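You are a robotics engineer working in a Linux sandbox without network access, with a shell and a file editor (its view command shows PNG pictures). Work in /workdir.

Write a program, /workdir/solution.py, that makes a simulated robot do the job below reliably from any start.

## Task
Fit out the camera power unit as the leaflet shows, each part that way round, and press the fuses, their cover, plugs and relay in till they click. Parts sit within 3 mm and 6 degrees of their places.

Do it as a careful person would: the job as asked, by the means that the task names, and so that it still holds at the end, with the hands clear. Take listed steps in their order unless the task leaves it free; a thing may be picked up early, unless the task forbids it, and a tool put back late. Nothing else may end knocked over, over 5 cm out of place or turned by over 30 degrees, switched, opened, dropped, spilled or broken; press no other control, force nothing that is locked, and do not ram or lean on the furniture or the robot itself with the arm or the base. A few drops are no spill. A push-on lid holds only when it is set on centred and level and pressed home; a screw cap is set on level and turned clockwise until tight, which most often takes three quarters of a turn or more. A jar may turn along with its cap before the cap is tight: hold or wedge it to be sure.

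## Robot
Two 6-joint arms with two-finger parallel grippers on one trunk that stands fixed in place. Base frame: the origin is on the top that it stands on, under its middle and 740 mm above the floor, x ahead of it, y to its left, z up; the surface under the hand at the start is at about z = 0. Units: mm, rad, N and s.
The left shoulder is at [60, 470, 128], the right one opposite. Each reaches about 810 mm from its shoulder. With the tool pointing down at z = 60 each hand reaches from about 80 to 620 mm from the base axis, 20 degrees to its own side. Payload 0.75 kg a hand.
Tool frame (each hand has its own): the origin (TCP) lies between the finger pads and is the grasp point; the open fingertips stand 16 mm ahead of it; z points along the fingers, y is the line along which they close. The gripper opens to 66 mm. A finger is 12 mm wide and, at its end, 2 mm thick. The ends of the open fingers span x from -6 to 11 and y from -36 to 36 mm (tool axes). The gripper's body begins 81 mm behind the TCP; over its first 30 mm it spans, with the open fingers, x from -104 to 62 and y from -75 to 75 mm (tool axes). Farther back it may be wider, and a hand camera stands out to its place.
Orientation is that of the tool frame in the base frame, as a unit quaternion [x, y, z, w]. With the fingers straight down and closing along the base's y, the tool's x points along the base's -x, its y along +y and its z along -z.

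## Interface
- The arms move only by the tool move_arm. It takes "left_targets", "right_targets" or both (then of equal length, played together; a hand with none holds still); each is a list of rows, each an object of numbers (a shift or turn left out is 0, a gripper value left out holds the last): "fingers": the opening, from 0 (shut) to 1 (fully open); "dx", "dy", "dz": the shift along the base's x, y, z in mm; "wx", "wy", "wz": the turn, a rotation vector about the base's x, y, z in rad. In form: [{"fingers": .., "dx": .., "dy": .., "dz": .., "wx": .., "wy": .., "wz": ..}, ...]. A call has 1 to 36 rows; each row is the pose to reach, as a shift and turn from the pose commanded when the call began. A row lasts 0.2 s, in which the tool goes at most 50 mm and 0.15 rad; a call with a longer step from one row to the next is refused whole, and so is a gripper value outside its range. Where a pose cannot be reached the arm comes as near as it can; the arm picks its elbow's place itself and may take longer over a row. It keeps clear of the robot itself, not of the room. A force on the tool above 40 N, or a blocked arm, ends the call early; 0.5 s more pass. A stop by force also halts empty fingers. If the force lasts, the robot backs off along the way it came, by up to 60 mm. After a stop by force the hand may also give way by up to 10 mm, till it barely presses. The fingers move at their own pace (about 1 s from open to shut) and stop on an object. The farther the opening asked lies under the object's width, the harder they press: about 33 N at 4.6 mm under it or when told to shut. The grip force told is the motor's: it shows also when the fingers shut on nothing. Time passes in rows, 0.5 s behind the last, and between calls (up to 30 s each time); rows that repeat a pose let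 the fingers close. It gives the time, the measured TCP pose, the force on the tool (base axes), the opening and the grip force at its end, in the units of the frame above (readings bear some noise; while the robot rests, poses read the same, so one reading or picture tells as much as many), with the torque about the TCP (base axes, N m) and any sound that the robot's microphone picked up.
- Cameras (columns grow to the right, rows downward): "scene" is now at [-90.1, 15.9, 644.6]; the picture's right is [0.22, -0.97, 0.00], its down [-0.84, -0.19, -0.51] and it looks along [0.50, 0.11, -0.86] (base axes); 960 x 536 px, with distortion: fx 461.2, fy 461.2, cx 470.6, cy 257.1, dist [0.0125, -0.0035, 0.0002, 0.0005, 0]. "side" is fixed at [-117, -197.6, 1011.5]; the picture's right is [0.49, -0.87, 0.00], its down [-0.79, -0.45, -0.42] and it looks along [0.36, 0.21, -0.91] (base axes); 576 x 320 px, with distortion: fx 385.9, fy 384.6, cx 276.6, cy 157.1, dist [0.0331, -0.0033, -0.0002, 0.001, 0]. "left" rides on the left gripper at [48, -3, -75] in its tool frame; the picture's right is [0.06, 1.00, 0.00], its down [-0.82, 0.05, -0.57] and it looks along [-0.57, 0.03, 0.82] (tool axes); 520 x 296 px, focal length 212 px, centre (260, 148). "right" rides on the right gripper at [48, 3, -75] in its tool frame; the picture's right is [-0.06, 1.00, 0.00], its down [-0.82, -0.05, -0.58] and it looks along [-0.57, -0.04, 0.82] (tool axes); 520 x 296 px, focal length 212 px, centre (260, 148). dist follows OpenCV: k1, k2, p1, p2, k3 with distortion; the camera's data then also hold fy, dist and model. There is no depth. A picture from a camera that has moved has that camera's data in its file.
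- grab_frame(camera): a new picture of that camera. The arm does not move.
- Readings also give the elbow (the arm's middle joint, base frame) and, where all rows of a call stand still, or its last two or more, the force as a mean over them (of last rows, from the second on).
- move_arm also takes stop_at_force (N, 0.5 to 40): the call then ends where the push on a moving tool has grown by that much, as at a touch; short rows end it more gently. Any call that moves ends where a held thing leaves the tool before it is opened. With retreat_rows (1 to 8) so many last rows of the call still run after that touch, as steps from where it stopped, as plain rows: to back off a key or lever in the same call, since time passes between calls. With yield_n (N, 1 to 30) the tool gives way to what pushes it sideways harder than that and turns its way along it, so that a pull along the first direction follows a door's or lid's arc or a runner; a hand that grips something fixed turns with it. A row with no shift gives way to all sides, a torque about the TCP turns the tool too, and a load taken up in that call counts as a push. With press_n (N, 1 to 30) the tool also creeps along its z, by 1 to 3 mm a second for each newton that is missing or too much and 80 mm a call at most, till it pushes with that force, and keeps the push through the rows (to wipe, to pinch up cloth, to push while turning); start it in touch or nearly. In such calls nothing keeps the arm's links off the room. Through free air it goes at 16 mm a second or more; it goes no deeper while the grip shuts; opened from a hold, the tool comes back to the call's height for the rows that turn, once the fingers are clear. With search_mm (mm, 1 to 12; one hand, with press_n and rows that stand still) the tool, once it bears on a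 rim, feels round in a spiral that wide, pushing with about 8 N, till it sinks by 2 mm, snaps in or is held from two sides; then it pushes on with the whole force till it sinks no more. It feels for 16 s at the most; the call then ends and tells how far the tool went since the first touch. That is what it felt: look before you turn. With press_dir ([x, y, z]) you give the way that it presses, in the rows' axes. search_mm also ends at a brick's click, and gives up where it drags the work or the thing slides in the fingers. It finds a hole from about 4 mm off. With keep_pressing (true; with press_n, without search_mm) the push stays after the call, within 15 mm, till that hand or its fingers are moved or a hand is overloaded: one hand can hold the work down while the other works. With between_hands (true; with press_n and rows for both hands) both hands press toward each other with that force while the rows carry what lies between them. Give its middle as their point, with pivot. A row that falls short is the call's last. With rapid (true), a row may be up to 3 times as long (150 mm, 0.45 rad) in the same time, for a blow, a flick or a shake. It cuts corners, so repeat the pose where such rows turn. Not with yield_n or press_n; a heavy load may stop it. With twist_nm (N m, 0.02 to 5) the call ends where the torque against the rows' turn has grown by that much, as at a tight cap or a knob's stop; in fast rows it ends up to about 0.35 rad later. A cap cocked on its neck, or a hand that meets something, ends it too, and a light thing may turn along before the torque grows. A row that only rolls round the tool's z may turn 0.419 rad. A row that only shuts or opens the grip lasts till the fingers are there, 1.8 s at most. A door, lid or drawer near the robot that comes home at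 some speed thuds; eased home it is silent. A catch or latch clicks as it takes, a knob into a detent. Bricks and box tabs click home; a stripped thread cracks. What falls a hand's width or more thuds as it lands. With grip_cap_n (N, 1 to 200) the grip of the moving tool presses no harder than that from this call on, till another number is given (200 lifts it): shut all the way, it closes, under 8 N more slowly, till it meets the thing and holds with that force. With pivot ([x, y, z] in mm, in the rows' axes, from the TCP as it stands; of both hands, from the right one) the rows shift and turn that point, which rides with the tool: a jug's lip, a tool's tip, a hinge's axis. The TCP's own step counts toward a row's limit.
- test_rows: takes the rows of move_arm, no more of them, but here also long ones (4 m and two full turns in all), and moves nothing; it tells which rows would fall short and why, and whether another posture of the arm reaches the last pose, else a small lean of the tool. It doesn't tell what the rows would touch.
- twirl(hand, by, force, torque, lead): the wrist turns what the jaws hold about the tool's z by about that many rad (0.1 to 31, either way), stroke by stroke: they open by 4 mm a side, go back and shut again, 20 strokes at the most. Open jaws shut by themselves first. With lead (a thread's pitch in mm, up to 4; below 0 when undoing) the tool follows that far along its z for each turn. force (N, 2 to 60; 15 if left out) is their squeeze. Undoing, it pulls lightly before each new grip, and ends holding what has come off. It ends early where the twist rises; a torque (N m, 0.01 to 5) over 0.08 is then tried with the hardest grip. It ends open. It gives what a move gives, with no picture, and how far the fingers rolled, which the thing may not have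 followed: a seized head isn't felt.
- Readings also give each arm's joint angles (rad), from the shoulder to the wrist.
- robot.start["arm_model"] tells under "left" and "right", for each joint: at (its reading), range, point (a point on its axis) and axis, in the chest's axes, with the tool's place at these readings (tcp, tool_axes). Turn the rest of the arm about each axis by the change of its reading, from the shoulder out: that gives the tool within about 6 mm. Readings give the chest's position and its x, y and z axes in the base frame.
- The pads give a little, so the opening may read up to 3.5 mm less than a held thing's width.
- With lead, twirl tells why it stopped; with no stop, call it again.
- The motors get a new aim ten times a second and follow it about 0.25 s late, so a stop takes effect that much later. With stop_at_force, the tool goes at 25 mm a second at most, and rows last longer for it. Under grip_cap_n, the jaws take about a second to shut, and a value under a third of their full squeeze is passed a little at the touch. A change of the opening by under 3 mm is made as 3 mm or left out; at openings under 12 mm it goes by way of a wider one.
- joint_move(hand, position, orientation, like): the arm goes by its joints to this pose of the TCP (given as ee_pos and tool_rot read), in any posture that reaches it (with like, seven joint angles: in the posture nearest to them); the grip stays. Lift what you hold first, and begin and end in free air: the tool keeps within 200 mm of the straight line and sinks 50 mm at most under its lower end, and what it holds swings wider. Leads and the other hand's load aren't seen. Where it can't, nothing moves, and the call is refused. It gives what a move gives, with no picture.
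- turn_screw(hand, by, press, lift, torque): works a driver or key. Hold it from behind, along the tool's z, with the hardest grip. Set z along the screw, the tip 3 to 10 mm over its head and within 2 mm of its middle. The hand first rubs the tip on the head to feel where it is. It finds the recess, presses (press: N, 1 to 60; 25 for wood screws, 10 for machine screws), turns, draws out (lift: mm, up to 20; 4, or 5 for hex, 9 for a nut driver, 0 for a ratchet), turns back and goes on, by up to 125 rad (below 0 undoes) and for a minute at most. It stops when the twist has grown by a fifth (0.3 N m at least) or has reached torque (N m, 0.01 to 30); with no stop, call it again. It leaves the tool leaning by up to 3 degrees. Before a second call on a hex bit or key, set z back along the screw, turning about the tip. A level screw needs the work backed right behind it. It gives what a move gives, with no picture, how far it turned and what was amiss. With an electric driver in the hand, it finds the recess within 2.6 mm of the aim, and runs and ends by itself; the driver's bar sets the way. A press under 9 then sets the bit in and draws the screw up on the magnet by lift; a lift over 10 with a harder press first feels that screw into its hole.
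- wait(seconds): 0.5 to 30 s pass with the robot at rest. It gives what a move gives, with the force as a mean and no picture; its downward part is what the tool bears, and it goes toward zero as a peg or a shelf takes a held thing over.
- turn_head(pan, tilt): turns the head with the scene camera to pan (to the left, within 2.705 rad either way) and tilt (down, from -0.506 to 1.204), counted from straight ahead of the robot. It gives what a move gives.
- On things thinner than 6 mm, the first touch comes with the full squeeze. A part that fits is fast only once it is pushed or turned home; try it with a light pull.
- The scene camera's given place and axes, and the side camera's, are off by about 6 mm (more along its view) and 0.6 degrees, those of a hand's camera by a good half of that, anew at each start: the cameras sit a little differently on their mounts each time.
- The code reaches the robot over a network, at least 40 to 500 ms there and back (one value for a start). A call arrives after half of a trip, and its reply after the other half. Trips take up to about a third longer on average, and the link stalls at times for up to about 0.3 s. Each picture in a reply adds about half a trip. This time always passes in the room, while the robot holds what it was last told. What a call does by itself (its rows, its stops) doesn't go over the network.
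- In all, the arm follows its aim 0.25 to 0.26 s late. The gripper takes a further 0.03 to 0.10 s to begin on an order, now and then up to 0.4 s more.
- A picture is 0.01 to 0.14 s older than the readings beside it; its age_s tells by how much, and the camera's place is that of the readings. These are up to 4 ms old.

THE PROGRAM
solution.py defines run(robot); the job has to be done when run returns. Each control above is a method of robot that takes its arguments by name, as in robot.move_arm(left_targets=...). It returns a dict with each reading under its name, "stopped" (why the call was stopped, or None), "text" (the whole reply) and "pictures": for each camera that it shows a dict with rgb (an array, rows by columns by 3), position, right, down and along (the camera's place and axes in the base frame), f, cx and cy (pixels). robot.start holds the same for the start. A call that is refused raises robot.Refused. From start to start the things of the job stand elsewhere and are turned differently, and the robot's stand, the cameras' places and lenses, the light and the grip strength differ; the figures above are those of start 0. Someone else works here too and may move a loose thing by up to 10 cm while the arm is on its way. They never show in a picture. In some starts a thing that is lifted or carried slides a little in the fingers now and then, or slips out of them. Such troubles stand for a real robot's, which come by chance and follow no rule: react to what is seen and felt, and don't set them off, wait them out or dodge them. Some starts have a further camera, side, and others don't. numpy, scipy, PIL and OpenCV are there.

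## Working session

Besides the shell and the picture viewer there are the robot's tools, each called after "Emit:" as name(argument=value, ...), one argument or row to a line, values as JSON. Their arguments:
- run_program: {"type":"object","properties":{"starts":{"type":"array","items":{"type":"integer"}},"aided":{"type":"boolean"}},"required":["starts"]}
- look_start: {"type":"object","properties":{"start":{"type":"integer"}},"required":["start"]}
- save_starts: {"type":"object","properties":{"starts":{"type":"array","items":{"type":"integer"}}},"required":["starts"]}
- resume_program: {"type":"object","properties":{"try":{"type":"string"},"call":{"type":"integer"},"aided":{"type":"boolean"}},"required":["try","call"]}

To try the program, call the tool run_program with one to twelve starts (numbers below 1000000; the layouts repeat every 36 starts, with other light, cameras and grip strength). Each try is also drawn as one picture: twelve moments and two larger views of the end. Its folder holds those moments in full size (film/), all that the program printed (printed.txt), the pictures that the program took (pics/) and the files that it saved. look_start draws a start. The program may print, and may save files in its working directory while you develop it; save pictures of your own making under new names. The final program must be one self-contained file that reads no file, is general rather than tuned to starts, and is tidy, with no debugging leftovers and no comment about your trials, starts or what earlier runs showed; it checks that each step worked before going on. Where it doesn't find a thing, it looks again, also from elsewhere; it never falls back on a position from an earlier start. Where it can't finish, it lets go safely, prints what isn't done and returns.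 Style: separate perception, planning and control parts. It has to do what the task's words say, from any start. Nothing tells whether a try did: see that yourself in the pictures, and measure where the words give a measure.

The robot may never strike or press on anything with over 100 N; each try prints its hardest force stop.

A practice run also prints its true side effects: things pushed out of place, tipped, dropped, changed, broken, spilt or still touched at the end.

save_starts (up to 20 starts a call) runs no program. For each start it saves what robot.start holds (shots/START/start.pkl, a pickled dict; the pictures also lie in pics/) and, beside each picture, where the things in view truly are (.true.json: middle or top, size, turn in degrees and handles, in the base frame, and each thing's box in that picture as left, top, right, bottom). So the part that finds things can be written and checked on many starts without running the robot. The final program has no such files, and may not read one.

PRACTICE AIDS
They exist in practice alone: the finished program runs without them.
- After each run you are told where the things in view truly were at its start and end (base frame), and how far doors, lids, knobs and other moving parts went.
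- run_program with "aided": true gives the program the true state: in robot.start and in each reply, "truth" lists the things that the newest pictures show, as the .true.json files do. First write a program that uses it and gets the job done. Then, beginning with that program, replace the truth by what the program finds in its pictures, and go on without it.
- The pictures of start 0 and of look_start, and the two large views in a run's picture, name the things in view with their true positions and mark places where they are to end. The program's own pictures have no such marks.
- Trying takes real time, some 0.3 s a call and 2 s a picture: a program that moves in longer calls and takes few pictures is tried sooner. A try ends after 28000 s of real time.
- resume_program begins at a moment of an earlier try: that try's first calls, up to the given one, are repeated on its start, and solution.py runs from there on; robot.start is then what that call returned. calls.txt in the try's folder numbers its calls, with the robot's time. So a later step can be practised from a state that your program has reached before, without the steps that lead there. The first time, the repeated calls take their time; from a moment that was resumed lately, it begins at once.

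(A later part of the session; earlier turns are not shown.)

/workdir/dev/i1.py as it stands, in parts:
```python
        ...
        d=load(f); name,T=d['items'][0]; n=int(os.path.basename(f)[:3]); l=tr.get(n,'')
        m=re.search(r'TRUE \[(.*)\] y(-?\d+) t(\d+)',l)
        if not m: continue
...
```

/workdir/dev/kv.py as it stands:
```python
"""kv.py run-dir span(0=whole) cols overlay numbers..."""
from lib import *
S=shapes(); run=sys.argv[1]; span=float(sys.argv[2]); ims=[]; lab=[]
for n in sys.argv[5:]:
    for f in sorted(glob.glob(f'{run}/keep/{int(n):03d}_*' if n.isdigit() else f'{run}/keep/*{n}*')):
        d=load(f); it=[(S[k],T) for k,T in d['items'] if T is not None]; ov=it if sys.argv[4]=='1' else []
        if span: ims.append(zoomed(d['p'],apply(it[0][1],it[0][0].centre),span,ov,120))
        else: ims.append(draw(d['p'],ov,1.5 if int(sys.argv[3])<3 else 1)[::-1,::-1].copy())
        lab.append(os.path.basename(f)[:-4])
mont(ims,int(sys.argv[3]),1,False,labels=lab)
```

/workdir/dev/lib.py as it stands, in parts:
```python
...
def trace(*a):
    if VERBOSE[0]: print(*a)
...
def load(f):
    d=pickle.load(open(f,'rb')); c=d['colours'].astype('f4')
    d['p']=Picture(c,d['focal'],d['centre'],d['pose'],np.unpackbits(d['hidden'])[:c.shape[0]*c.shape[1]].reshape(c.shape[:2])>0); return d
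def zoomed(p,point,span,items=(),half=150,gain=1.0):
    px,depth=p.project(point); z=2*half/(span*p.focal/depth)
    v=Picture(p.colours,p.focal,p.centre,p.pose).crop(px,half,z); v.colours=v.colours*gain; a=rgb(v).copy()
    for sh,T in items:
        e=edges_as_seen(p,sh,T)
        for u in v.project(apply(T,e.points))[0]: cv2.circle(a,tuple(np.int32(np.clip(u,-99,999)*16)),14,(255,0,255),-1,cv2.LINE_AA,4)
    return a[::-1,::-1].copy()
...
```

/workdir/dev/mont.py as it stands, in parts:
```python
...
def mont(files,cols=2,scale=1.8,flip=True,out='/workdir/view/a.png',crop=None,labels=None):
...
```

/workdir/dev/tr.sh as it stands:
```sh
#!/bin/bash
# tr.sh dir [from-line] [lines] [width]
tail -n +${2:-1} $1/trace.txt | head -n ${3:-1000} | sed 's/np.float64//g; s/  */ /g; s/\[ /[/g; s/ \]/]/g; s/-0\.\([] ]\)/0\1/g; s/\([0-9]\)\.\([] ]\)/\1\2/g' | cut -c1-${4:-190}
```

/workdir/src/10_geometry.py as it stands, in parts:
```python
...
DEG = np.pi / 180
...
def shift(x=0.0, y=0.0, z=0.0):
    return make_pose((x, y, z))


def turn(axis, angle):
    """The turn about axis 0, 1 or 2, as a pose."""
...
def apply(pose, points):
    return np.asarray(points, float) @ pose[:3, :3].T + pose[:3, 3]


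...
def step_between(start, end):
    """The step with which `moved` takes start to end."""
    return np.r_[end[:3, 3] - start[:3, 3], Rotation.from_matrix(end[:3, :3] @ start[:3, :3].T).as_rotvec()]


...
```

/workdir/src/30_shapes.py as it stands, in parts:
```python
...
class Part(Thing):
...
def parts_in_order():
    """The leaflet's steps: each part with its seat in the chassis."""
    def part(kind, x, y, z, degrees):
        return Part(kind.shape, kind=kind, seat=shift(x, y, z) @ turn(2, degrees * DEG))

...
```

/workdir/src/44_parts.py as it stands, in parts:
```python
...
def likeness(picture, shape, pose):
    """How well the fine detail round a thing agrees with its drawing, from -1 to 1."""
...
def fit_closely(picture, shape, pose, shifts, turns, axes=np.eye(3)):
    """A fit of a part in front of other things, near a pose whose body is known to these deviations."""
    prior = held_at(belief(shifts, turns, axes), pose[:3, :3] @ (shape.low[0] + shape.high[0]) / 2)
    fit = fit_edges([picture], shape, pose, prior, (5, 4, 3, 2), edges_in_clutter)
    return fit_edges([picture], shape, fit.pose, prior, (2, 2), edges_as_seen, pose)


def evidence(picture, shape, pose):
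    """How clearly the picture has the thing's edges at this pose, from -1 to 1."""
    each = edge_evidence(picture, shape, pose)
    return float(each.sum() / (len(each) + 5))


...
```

View /workdir/view/a.png

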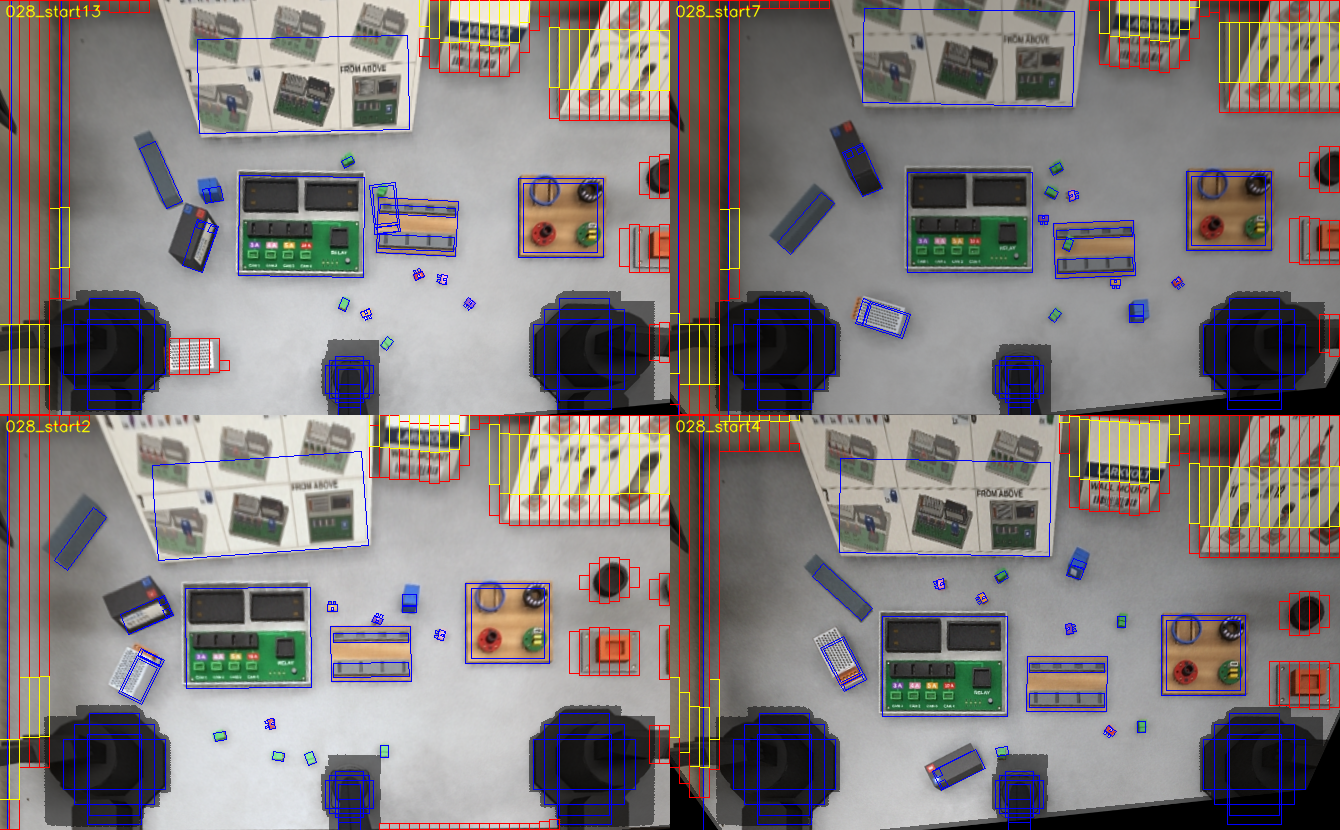

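```bash
cd /workdir; for s in 1 2 4 7; do dev/tr.sh runs/028_start$s 1 3000 130 | grep -v "  chassis 0\| chassis 0" | grep -B2 -A1 'SLID\|LOOSE' | grep "held\|off seat" | awk -v s=$s '{print s,$0}' | cut -c1-125 ; done | awk '/SLID|LOOSE/{print prev; print; getline; if ($0 ~ /off seat/) print; next} {prev=$0}' | head -60
```

```text
1  517 349 74 held 17.8 SLID [1.2 -0.1 4.9 0 8.4 0.1] ev 0.6
1  517 349 75 off seat [-1.7 1.1 -0.8 -0.1 0.5 -0.3] [-5.7 3.3 18.1] TRUE [-2 2 2.9] y89 t1
1  723 518 113 off seat [1 -0.7 21.2 0.4 -0.4 -0.3] [0.5 -1.5 7] TRUE [1 0 20.9] y89 t1
1  725 520 113 held 14.5 SLID [0.5 0 -4.1 0 -4.3 0] ev 0.58
1  725 520 114 off seat [-0.3 -0.8 17.9 0 3.8 -0.1] [-0.3 -3.3 6.7] TRUE [0 -1 13.9] y89 t1
1  723 518 113 off seat [1 -0.7 21.2 0.4 -0.4 -0.3] [0.5 -1.5 7] TRUE [1 0 20.9] y89 t1
1  734 524 114 held 14.5 LOOSE [0.7 0 0.9 -0.1 1.2 -0.2] ev 0.46
2  453 269 59 off seat [0 9.1 21.1 1.1 0.7 0.9] [0 -2.1 -10.6] TRUE [0 3 28.8] y92 t47
2  455 271 59 held 17.8 SLID [-3.5 -0.3 1.6 -0.1 1.7 0] ev 0.42
2  455 271 60 off seat [0.5 -0.2 11.4 -2.4 0.5 0.3] [0.6 2.7 5.5] TRUE [0 -6 22.8] y91 t48
2  453 269 59 off seat [0 9.1 21.1 1.1 0.7 0.9] [0 -2.1 -10.6] TRUE [0 3 28.8] y92 t47
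2  466 276 60 held 17.8 LOOSE [0.2 0.4 0.1 0.1 -0.1 -0.1] ev 0.3
2  638 401 87 off seat [-1.4 2.8 -1.3 -0.2 0.1 0.2] [5.2 1.5 14.5] TRUE [-1 -3 6.9] y91 t54
2  653 407 87 held 17.8 SLID [5.7 0.3 4.8 0.1 5.8 -0.3] ev 0.34
2  727 449 97 off seat [-0.3 1.4 2.8 -5.1 0.2 0.3] [3.1 -2.1 18.6] TRUE [0 0 1.9] y90 t2
2  745 454 97 held 17.8 LOOSE [-0.3 -0.5 0.4 0 0.4 0.1] ev 0.62
2  822 507 110 off seat [1.4 7.3 -8.5 0.7 0.1 0.8] [1.2 11 19.3] TRUE [1 3 6.9] y91 t49
2  834 512 110 held 17.8 SLID [4.6 -0.1 3 0 -5.4 0] ev 0.27
2  932 583 126 off seat [0.7 1.1 -3.6 -3.9 0 0.3] [3.3 0.6 21.2] TRUE [0 -4 7.9] y90 t45
2  944 588 126 held 17.8 LOOSE [0.2 -0.1 0 -0.2 -0.4 0] ev 0.43
2 1424 927 205 held 14.4 [-0.5 0 -1 -0.2 -0.7 0] ev 0.52
2 1436 930 206 held 14.4 SLID [1.1 0 -3.7 0 -3.6 -0.1] ev 0.57
2 1436 930 207 off seat [-0.6 -0.1 25.5 -0.1 3.6 0] [-1.6 -1.5 7.4] TRUE [-1 0 20.9] y90 t2
2 1424 927 205 held 14.4 [-0.5 0 -1 -0.2 -0.7 0] ev 0.52
2 1446 935 207 held 14.4 LOOSE [0.6 0.1 0.6 -0.1 0.5 0.1] ev 0.42
2 1424 927 205 held 14.4 [-0.5 0 -1 -0.2 -0.7 0] ev 0.52
4  285 154 34 held 17.8 SLID [1.2 0.3 -3.6 0 -4.4 -0.1] ev 0.57
4  286 154 35 off seat [-0.9 -1.6 27.3 4.6 0.9 -0.2] [2.6 0.2 6.8] TRUE [-1 -3 23.8] y90 t4
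2 1424 927 205 held 14.4 [-0.5 0 -1 -0.2 -0.7 0] ev 0.52
4  295 159 35 held 17.8 LOOSE [0.1 0.1 0.1 0 0.2 -0.2] ev 0.42
7  494 316 69 off seat [-0.2 3.4 -3.9 -14.6 0.3 0.4] [-2 0.4 18.6] TRUE [0 1 1.9] y91 t8
7  510 322 69 held 17.9 LOOSE [0.5 0.2 0.3 0.1 2.2 -0.1] ev 0.75
```

```bash
cd /workdir; python3 dev/kv.py runs/028_start2 42 6 1 57 58 59 60 61 84 85 86 87 88 95 96 97 98 108 109 110 111 124 125 126 127 206 207
```

```text
(no output)
```

View /workdir/view/a.png

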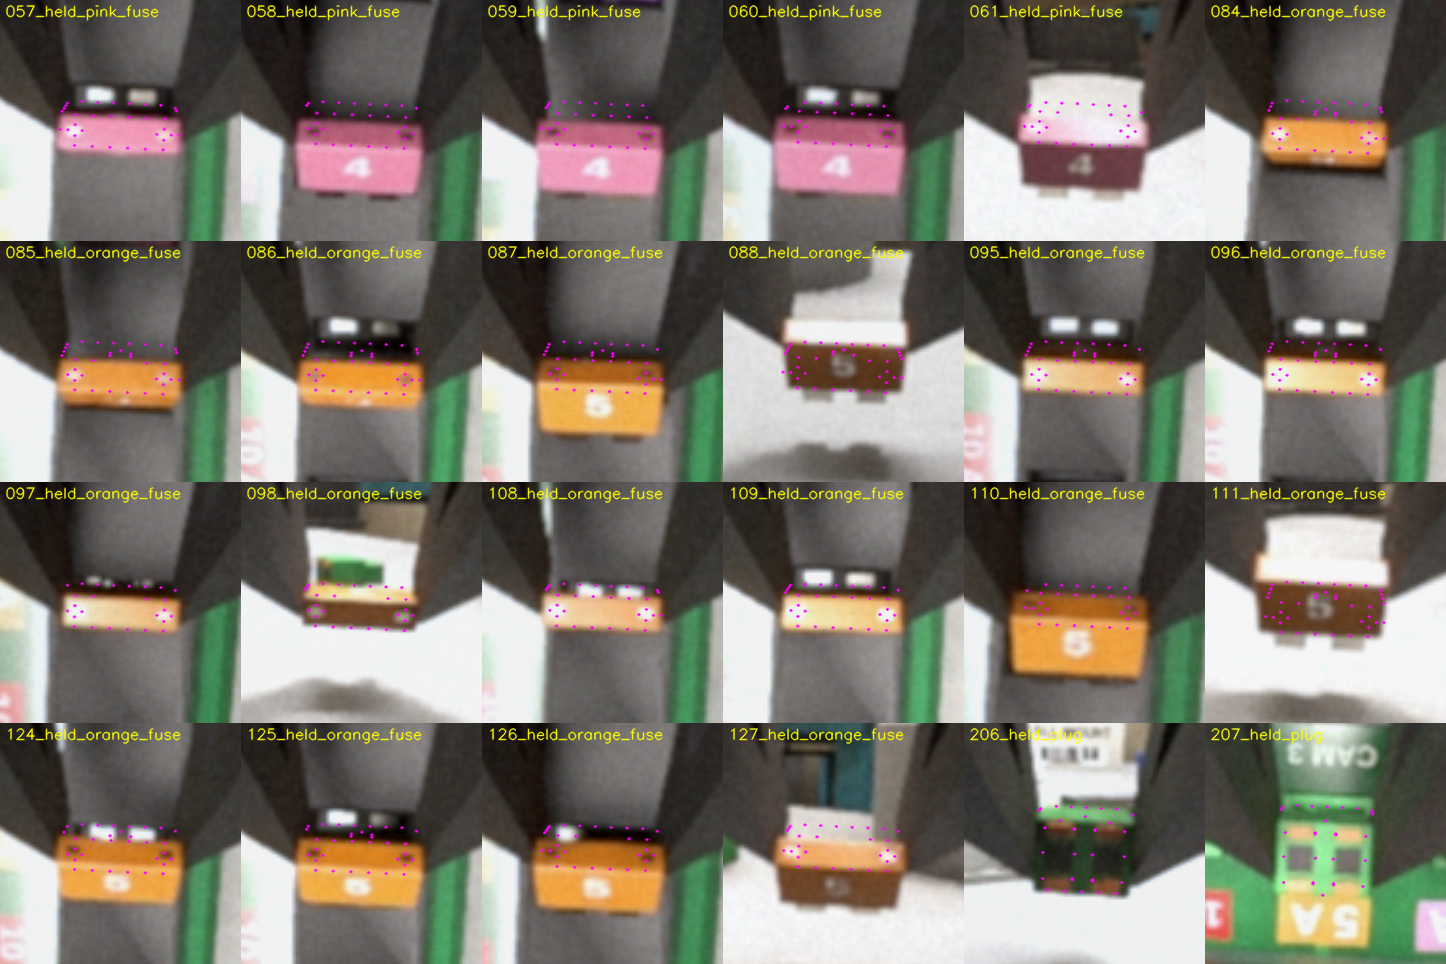

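```bash
cd /workdir; n=$(grep -n "insert orange" runs/028_start2/trace.txt | head -1 | cut -d: -f1); dev/tr.sh runs/028_start2 $((n-5)) 150 140 | grep -v " chassis \|spotted\|located\|above\|CHECK\|shut" | cut -d' ' -f4- | head -90
```

```text
76 pick orange fuse left cost 0.89 gap 33.0 depth 4.7 width 19.0 [0.7 0 -0.7] 
77 down -0.7 [-0.9 -0.2 -0.6 0 0 -0.4] [0.5 -5 7.2]
77 held 17.8 [-0.5 0 1.1 0 0.3 0.1] ev 0.61
78 held 17.8 [0 -0.1 -0.1 0 -0.4 0] ev 0.51
79 off seat [-0.2 1.1 21.6 0.3 0.1 0.7] [1 1.5 6.2] TRUE [0 1 22.8] y91 t1
79 held 17.8 [0.1 -0.1 0 0 -0.1 0] ev 0.47
80 off seat [0.5 -1.8 16.4 -1 0.1 0] [-5.1 0.5 3.9] TRUE [0 -2 17.8] y90 t2
80 lined up 12.0 [0.7 -0.5 16.2 -0.3 -0.9 -0.2]
80 lowered 0.5 [-0.6 -1.8 4.4 -0.8 -0.4 -0.1] [-0.3 5.1 13.7]
80 push 6 [-0.4 -1.3 4.5 -0.4 0.3 0.5] [-0.7 -3.7 5.4] [0 0]
80 push 11 [-0.6 1 3.2 0.2 0.3 0.3] [0.9 -3 9.6] [0.3 0.9]
80 push 16 [-0.6 1.1 2.9 0.3 0.3 0.4] [6 -1.6 14.8] [0.7 0.3]
80 push 21 [-0.7 2.2 1 0.6 0.3 0.1] [-0.4 -1.9 20.4] [1.1 -0.5]
80 held 17.8 [3.2 -0.1 4 0 12.7 -0.1] ev 0.62
81 off seat [-0.2 3.2 -4.5 -12.3 0.1 0.1] [-0.4 -1.9 20.4] TRUE [0 1 2.9] y90 t10
81 held 17.8 [0.8 -0.1 0.6 0 1.7 -0.1] ev 0.44
82 off seat [1.4 0.8 27 -1.4 0.4 0] [-0.1 -1.2 -10.6] TRUE [1 0 29.8] y90 t10
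82 held 17.8 [3.3 -0.1 3.9 0 12.5 0] ev 0.6
83 off seat [0.1 0.8 12 -11.1 -0.1 0.1] [1.8 1.9 6.7] TRUE [0 -1 18.8] y90 t9
83 lined up 10.5 [0.1 0.3 10.7 0.1 -0.2 0]
83 lowered 0.5 [-0.1 -1.6 3.6 -0.6 -0.3 -0.1] [-2.9 5.4 13.3]
83 push 6 [-0.5 -1.2 3.4 -0.3 0.3 0.5] [8.4 -6 6.2] [0 0]
83 push 11 [-0.3 1.1 2.3 0.2 0.1 0] [3.7 -4.5 8.1] [0.3 0.9]
83 push 16 [-0.6 2.2 1.2 0.6 0.3 0.5] [5.8 -1.4 15.5] [0.5 0.1]
83 push 21 [-0.5 2.8 0.1 0.7 0.3 0.2] [-2.9 3.5 18] [1 -1.4]
83 held 17.8 [0.1 0.1 0 0.1 0.4 -0.2] ev 0.35
84 off seat [-0.3 2.3 4 12.7 0.4 0.2] [-2.9 3.5 18] TRUE [0 2 3.9] y91 t13
84 held 17.8 [0 0.1 0 0.1 0.3 -0.2] ev 0.35
85 off seat [0.1 3.4 21.8 13.1 0.6 0.4] [0.5 -1.2 -10.3] TRUE [0 3 21.8] y91 t13
85 held 17.8 [-0.2 0 -0.1 0.1 -0.1 -0.1] ev 0.37
86 off seat [0.2 -0.8 16.8 0.2 0.3 -0.3] [-1.4 -2.4 3.9] TRUE [0 -4 20.8] y90 t26
86 lined up 12.0 [-0.2 -0.3 11.8 -0.1 0 -0.1]
86 lowered 0.5 [1.3 -1.3 4.7 -0.7 -0.3 0.1] [3.3 3.5 12.3]
86 push 6 [1.2 0.5 4.4 -0.1 0.1 0.5] [8.2 0.6 9] [0 0]
86 push 11 [0.8 1.5 3 0 0 0.5] [4.8 0.2 12.4] [-0.8 -0.3]
86 push 16 [-1.7 1.9 -0.1 0.7 0.1 0.2] [5.2 1.5 14.5] [-1.3 -1.4]
86 held 17.9 LOOSE [-0.5 -0.1 -0.3 0.1 0.6 -0.1] ev 0.23
87 off seat [-1.4 2.8 -1.3 -0.2 0.1 0.2] [5.2 1.5 14.5] TRUE [-1 -3 6.9] y91 t54
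87 TROUBLE it has moved in the fingers
87 held 17.8 SLID [5.7 0.3 4.8 0.1 5.8 -0.3] ev 0.34
92 pick orange fuse left cost 0.89 gap 33.0 depth 4.7 width 19.0 [-0.7 0 -0.7] 
93 down -0.7 [-0.6 0.5 -0.3 -0.1 0.2 0] [-3 6.9 5.8]
93 held 17.8 [-0.7 0 0.9 0 0.8 -0.1] ev 0.71
94 held 17.8 [0.1 -0.1 0.1 0 0.2 0.1] ev 0.45
95 off seat [0.9 -0.1 20.9 0 0.4 0.1] [1.8 0.6 6.2] TRUE [1 0 21.8] y90 t2
95 held 17.8 [0.1 0 0 -0.1 0 0.1] ev 0.46
96 off seat [-0.5 -0.8 16.5 -0.1 -0.1 -0.1] [0 1.1 6.2] TRUE [-1 0 16.8] y90 t1
96 lined up 12.0 [0.3 -0.3 11.1 0 0 0]
96 lowered 0.5 [-0.3 -1 3.4 -0.8 -0.7 -0.6] [-5.1 -0.8 14.2]
96 push 6 [-0.2 -0.8 4.1 -0.6 0.5 0.5] [-2.2 -2.1 8.8] [0 0]
96 push 11 [-0.3 -0.8 3.9 -0.6 0.2 0.1] [1.5 -3.6 16.5] [0.2 0.5]
96 push 16 [-0.6 0.5 1.1 0 0.3 0] [4.1 -6 14.8] [0.4 1.1]
96 push 21 [-0.6 0.5 1 0 0.2 0.1] [3.1 -2.1 18.6] [0.8 0.7]
96 held 17.8 SLID [3.2 0.3 -2.1 0.1 5 0] ev 0.59
97 off seat [-0.3 1.4 2.8 -5.1 0.2 0.3] [3.1 -2.1 18.6] TRUE [0 0 1.9] y90 t2
97 TROUBLE it has moved in the fingers
97 held 17.8 LOOSE [-0.3 -0.5 0.4 0 0.4 0.1] ev 0.62
102 pick orange fuse left cost 0.45 gap 33.0 depth 4.7 width 19.0 [-0.4 -0.7 -0.6] 
103 down -0.7 [-0.6 -0.1 0.5 -0.2 0.2 -0.3] [2.4 -1.8 6.2]
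103 held 17.8 [-1.3 0 0.2 0 0 0] ev 0.63
104 held 17.8 [0.4 0 0.4 0 0.7 0] ev 0.66
105 off seat [0.2 0.4 21.8 -0.5 0 0.1] [1 0.2 7.6] TRUE [0 1 21.8] y91 t1
105 held 17.8 [0.5 0 0.4 0 1 -0.1] ev 0.67
106 off seat [0.5 0.6 15.5 -0.5 0.2 0.1] [0 2.3 3.7] TRUE [0 1 15.8] y91 t2
106 lined up 13.0 [0.3 -0.2 12 0.2 -0.1 -0.1]
106 lowered 0.5 [-0.5 -1.3 5.4 -0.5 -0.4 -0.2] [-1.5 3 14]
106 push 6 [-0.5 -1.1 6.1 -0.4 0.3 0.6] [1.9 -2.6 4.4] [0 0]
106 push 11 [-0.7 0.6 5.2 0 0.1 0.3] [5.2 -3.2 11.3] [0.4 0.7]
106 push 16 [-0.8 1.2 4.6 0.3 0 0.2] [1.9 -2.6 13.2] [0.9 0.3]
106 push 21 [-0.6 2.3 3.4 0.5 -0.1 0.2] [3.7 -1.1 17.3] [1.4 -0.6]
106 held 17.8 [0.3 0 0.1 0.1 0.4 -0.1] ev 0.52
107 off seat [-0.5 2.5 2.8 1 0 0.2] [3.7 -1.1 17.3] TRUE [-1 2 3.9] y91 t9
107 held 17.8 [0.5 0 0.2 0.1 0.6 -0.1] ev 0.55
108 off seat [-1.8 2.7 23.1 0.6 -0.6 0] [0.9 -1.2 -9.7] TRUE [-2 2 23.8] y91 t10
108 held 17.8 [0.2 -0.1 0.1 0.1 0.4 -0.2] ev 0.54
109 off seat [1 -0.3 17.7 -0.3 -0.3 0.1] [-3 1.1 5.1] TRUE [1 -1 18.8] y91 t11
109 lined up 10.5 [-1 0.5 10.9 0.2 0.2 -0.2]
109 lowered 3.0 [1.4 -2.2 8.5 -0.8 -0.4 0] [-6 5.1 17.7]
109 push 6 [1.4 -1.1 9 -0.4 0.2 0.6] [4.5 0.8 9.4] [0 0]
109 push 11 [1.3 0.3 8.3 -0.1 0 0.5] [3 0.7 17.2] [-1 0.7]
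109 push 16 [0.7 4.3 4.9 0.8 0.4 1] [9.5 4.6 14.8] [-1.9 0.5]
109 push 21 [0.7 6.2 0.9 1.4 0.2 1.1] [1.2 11 19.3] [-2.4 -2.5]
109 held 17.8 SLID [-5.5 -0.5 6.1 -0.1 1.1 -0.1] ev 0.37
110 off seat [1.4 7.3 -8.5 0.7 0.1 0.8] [1.2 11 19.3] TRUE [1 3 6.9] y91 t49
110 TROUBLE it has moved in the fingers
110 held 17.8 SLID [4.6 -0.1 3 0 -5.4 0] ev 0.27
115 pick orange fuse left cost 1.17 gap 33.0 depth 4.7 width 19.0 [-0.3 -0.7 -0.7] 
116 down -0.7 [-1 -0.9 0 -0.3 0 -0.1] [1.2 -1.9 6]
116 held 17.8 [-0.7 0 1 0.1 1.2 -0.1] ev 0.7
117 held 17.8 [0.2 0 0.1 0.1 0.5 -0.1] ev 0.4
```

```bash
cd /workdir; cat > dev/i2.py <<'E'
from lib import *
import re,collections
K={p.kind.name:p for p in parts_in_order()}
ims=[];lab=[]; out=[]
for r in [x for a in sys.argv[1:] for x in sorted(glob.glob('runs/'+a))]:
    tr={int(l.split()[2])+1:l for l in open(r+'/trace.txt') if len(l.split())>3 and l.split()[3]=='inspect'}
    for f in sorted(glob.glob(r+'/keep/*inspect*_fuse.pkl')):
        d=load(f); name,T=d['items'][0]; n=int(os.path.basename(f)[:3]); l=tr.get(n,'')
        m=re.search(r'TRUE \[(.*)\] y(-?\d+) t(\d+)',l)
        if not m: continue
        off=np.array(m.group(1).split(),float); tilt=int(m.group(3)); part=K[name]; sh=part.shape; p=d['p']
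        seat=d['items'][1][1]@part.seat
        starts=[shift(z=h)@seat for h in (0,3,6,9)]+[shift(z=4.6)@seat@turn(0,a*DEG)@turn(1,b*DEG) for a in (-14,0,14) for b in (-14,0,14) if a or b]
        poses=[fit_closely(p,sh,s,[1,1,3] if i<4 else [1,1,1],0.03 if i<4 else 0.06).pose for i,s in enumerate(starts)]
        sc=np.array([evidence(p,sh,P)+likeness(p,sh,P) for P in poses]); sc[4:]-=0.08; b=sc.argmax(); P=poses[b]
        c=apply(P,sh.centre)-apply(seat,sh.centre); t=np.degrees(np.arccos(min(1,P[2,2])))
        out.append((tilt,t))
        if tilt>=5 or t>=5 or sc[b]<.8:
            print(r[5:],n,'true',off,tilt,'est',c.round(1),round(t),(step_between(seat,P)[3:5]*57).round(),'score %.2f upright %.2f'%(sc[b],sc[:4].max()))
            ims.append(zoomed(p,apply(seat,sh.centre),45,[(sh,P)],110)); lab.append('%s %d'%(r[5:].replace('_start',':'),n))
print(len(out)); mont(ims[:24],6,1,False,labels=lab)
E
python3 dev/i2.py '02[348]_*'
```

```text
023_start3 34 true [-2.  -1.   4.9] 13 est [-1.7 -1.3  5.1] 13 [  5. -12.] score 1.03 upright 0.75
023_start4 54 true [-1.   0.   4.9] 7 est [-1.5  0.1  5.6] 3 [-0. -3.] score 1.12 upright 1.12
024_start2 39 true [ 2.  -2.   4.9] 16 est [ 1.4 -1.1  4.7] 19 [15. 11.] score 1.04 upright 0.27
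024_start2 40 true [ 0.  -4.   3.9] 26 est [-0.6  0.2  9.9] 1 [ 1. -0.] score 0.32 upright 0.32
024_start3 33 true [-2.  -2.   4.9] 18 est [-1.9 -2.5  4.4] 18 [ 13. -13.] score 0.88 upright 0.62
024_start3 34 true [-2.   0.   4.9] 16 est [-2.4 -0.9  4.6] 16 [  2. -16.] score 1.00 upright 0.62
024_start3 35 true [-2.   0.   4.9] 16 est [-2.4 -0.9  4.4] 17 [  3. -16.] score 1.01 upright 0.58
024_start3 37 true [-2.   0.   4.9] 16 est [-2.6  0.   4.2] 16 [  4. -15.] score 1.07 upright 0.41
024_start5 37 true [1.  0.  4.9] 7 est [ 1.9 -0.4  4.8] 2 [0. 2.] score 1.03 upright 1.03
024_start5 64 true [1.  0.  4.9] 7 est [ 0.8 -0.1  4.8] 9 [1. 9.] score 0.99 upright 0.98
024_start7 39 true [2.  1.  4.9] 11 est [1.7 0.1 4.2] 12 [-3. 12.] score 1.07 upright 0.47
024_start8 66 true [1.  0.  4.9] 5 est [ 0.9 -0.5  6.7] 2 [1. 2.] score 1.08 upright 1.08
028_start14 79 true [0.  1.  2.9] 7 est [-0.2  1.   3.5] 3 [-3.  0.] score 1.06 upright 1.06
028_start14 80 true [ 0.   1.  -0.1] 6 est [-0.1  0.1  1.7] 3 [-3. -0.] score 1.19 upright 1.19
028_start14 86 true [ 0.   1.  -0.1] 6 est [-0.1  1.5 -0. ] 1 [1. 0.] score 1.00 upright 1.00
028_start2 72 true [0.  1.  0.9] 5 est [-0.1  0.2  3.9] 1 [-1.  0.] score 0.96 upright 0.96
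028_start2 137 true [0.  1.  1.9] 7 est [-0.2  0.1  5.9] 2 [-2. -0.] score 1.06 upright 1.06
028_start2 153 true [0.  1.  2.9] 7 est [-0.2  0.6  5.6] 2 [-2.  0.] score 1.03 upright 1.03
028_start3 33 true [0.  1.  0.9] 6 est [-0.3  1.1  1.4] 1 [-2. -0.] score 1.02 upright 1.02
028_start3 34 true [ 0.   1.  -0.1] 5 est [-0.2  0.5  0.7] 2 [-2.  0.] score 1.14 upright 1.14
028_start3 50 true [0.  1.  2.9] 7 est [-0.2  1.1  4.1] 2 [-2. -1.] score 1.00 upright 1.00
028_start3 67 true [0.  1.  2.9] 7 est [-0.4  0.6  5.6] 2 [-2. -1.] score 1.13 upright 1.13
028_start4 46 true [0.  1.  0.9] 6 est [-0.2  0.6  1.7] 2 [-2. -0.] score 1.01 upright 1.01
028_start4 47 true [ 0.   0.  -0.1] 5 est [-0.1  0.8 -0.4] 2 [-2.  0.] score 1.09 upright 1.09
028_start7 53 true [0.  1.  1.9] 7 est [-0.1  0.5  4.6] 3 [-3.  0.] score 0.97 upright 0.97
028_start7 80 true [0.  1.  2.9] 7 est [-0.1  0.3  5.7] 3 [-3. -0.] score 1.14 upright 1.14
127
```

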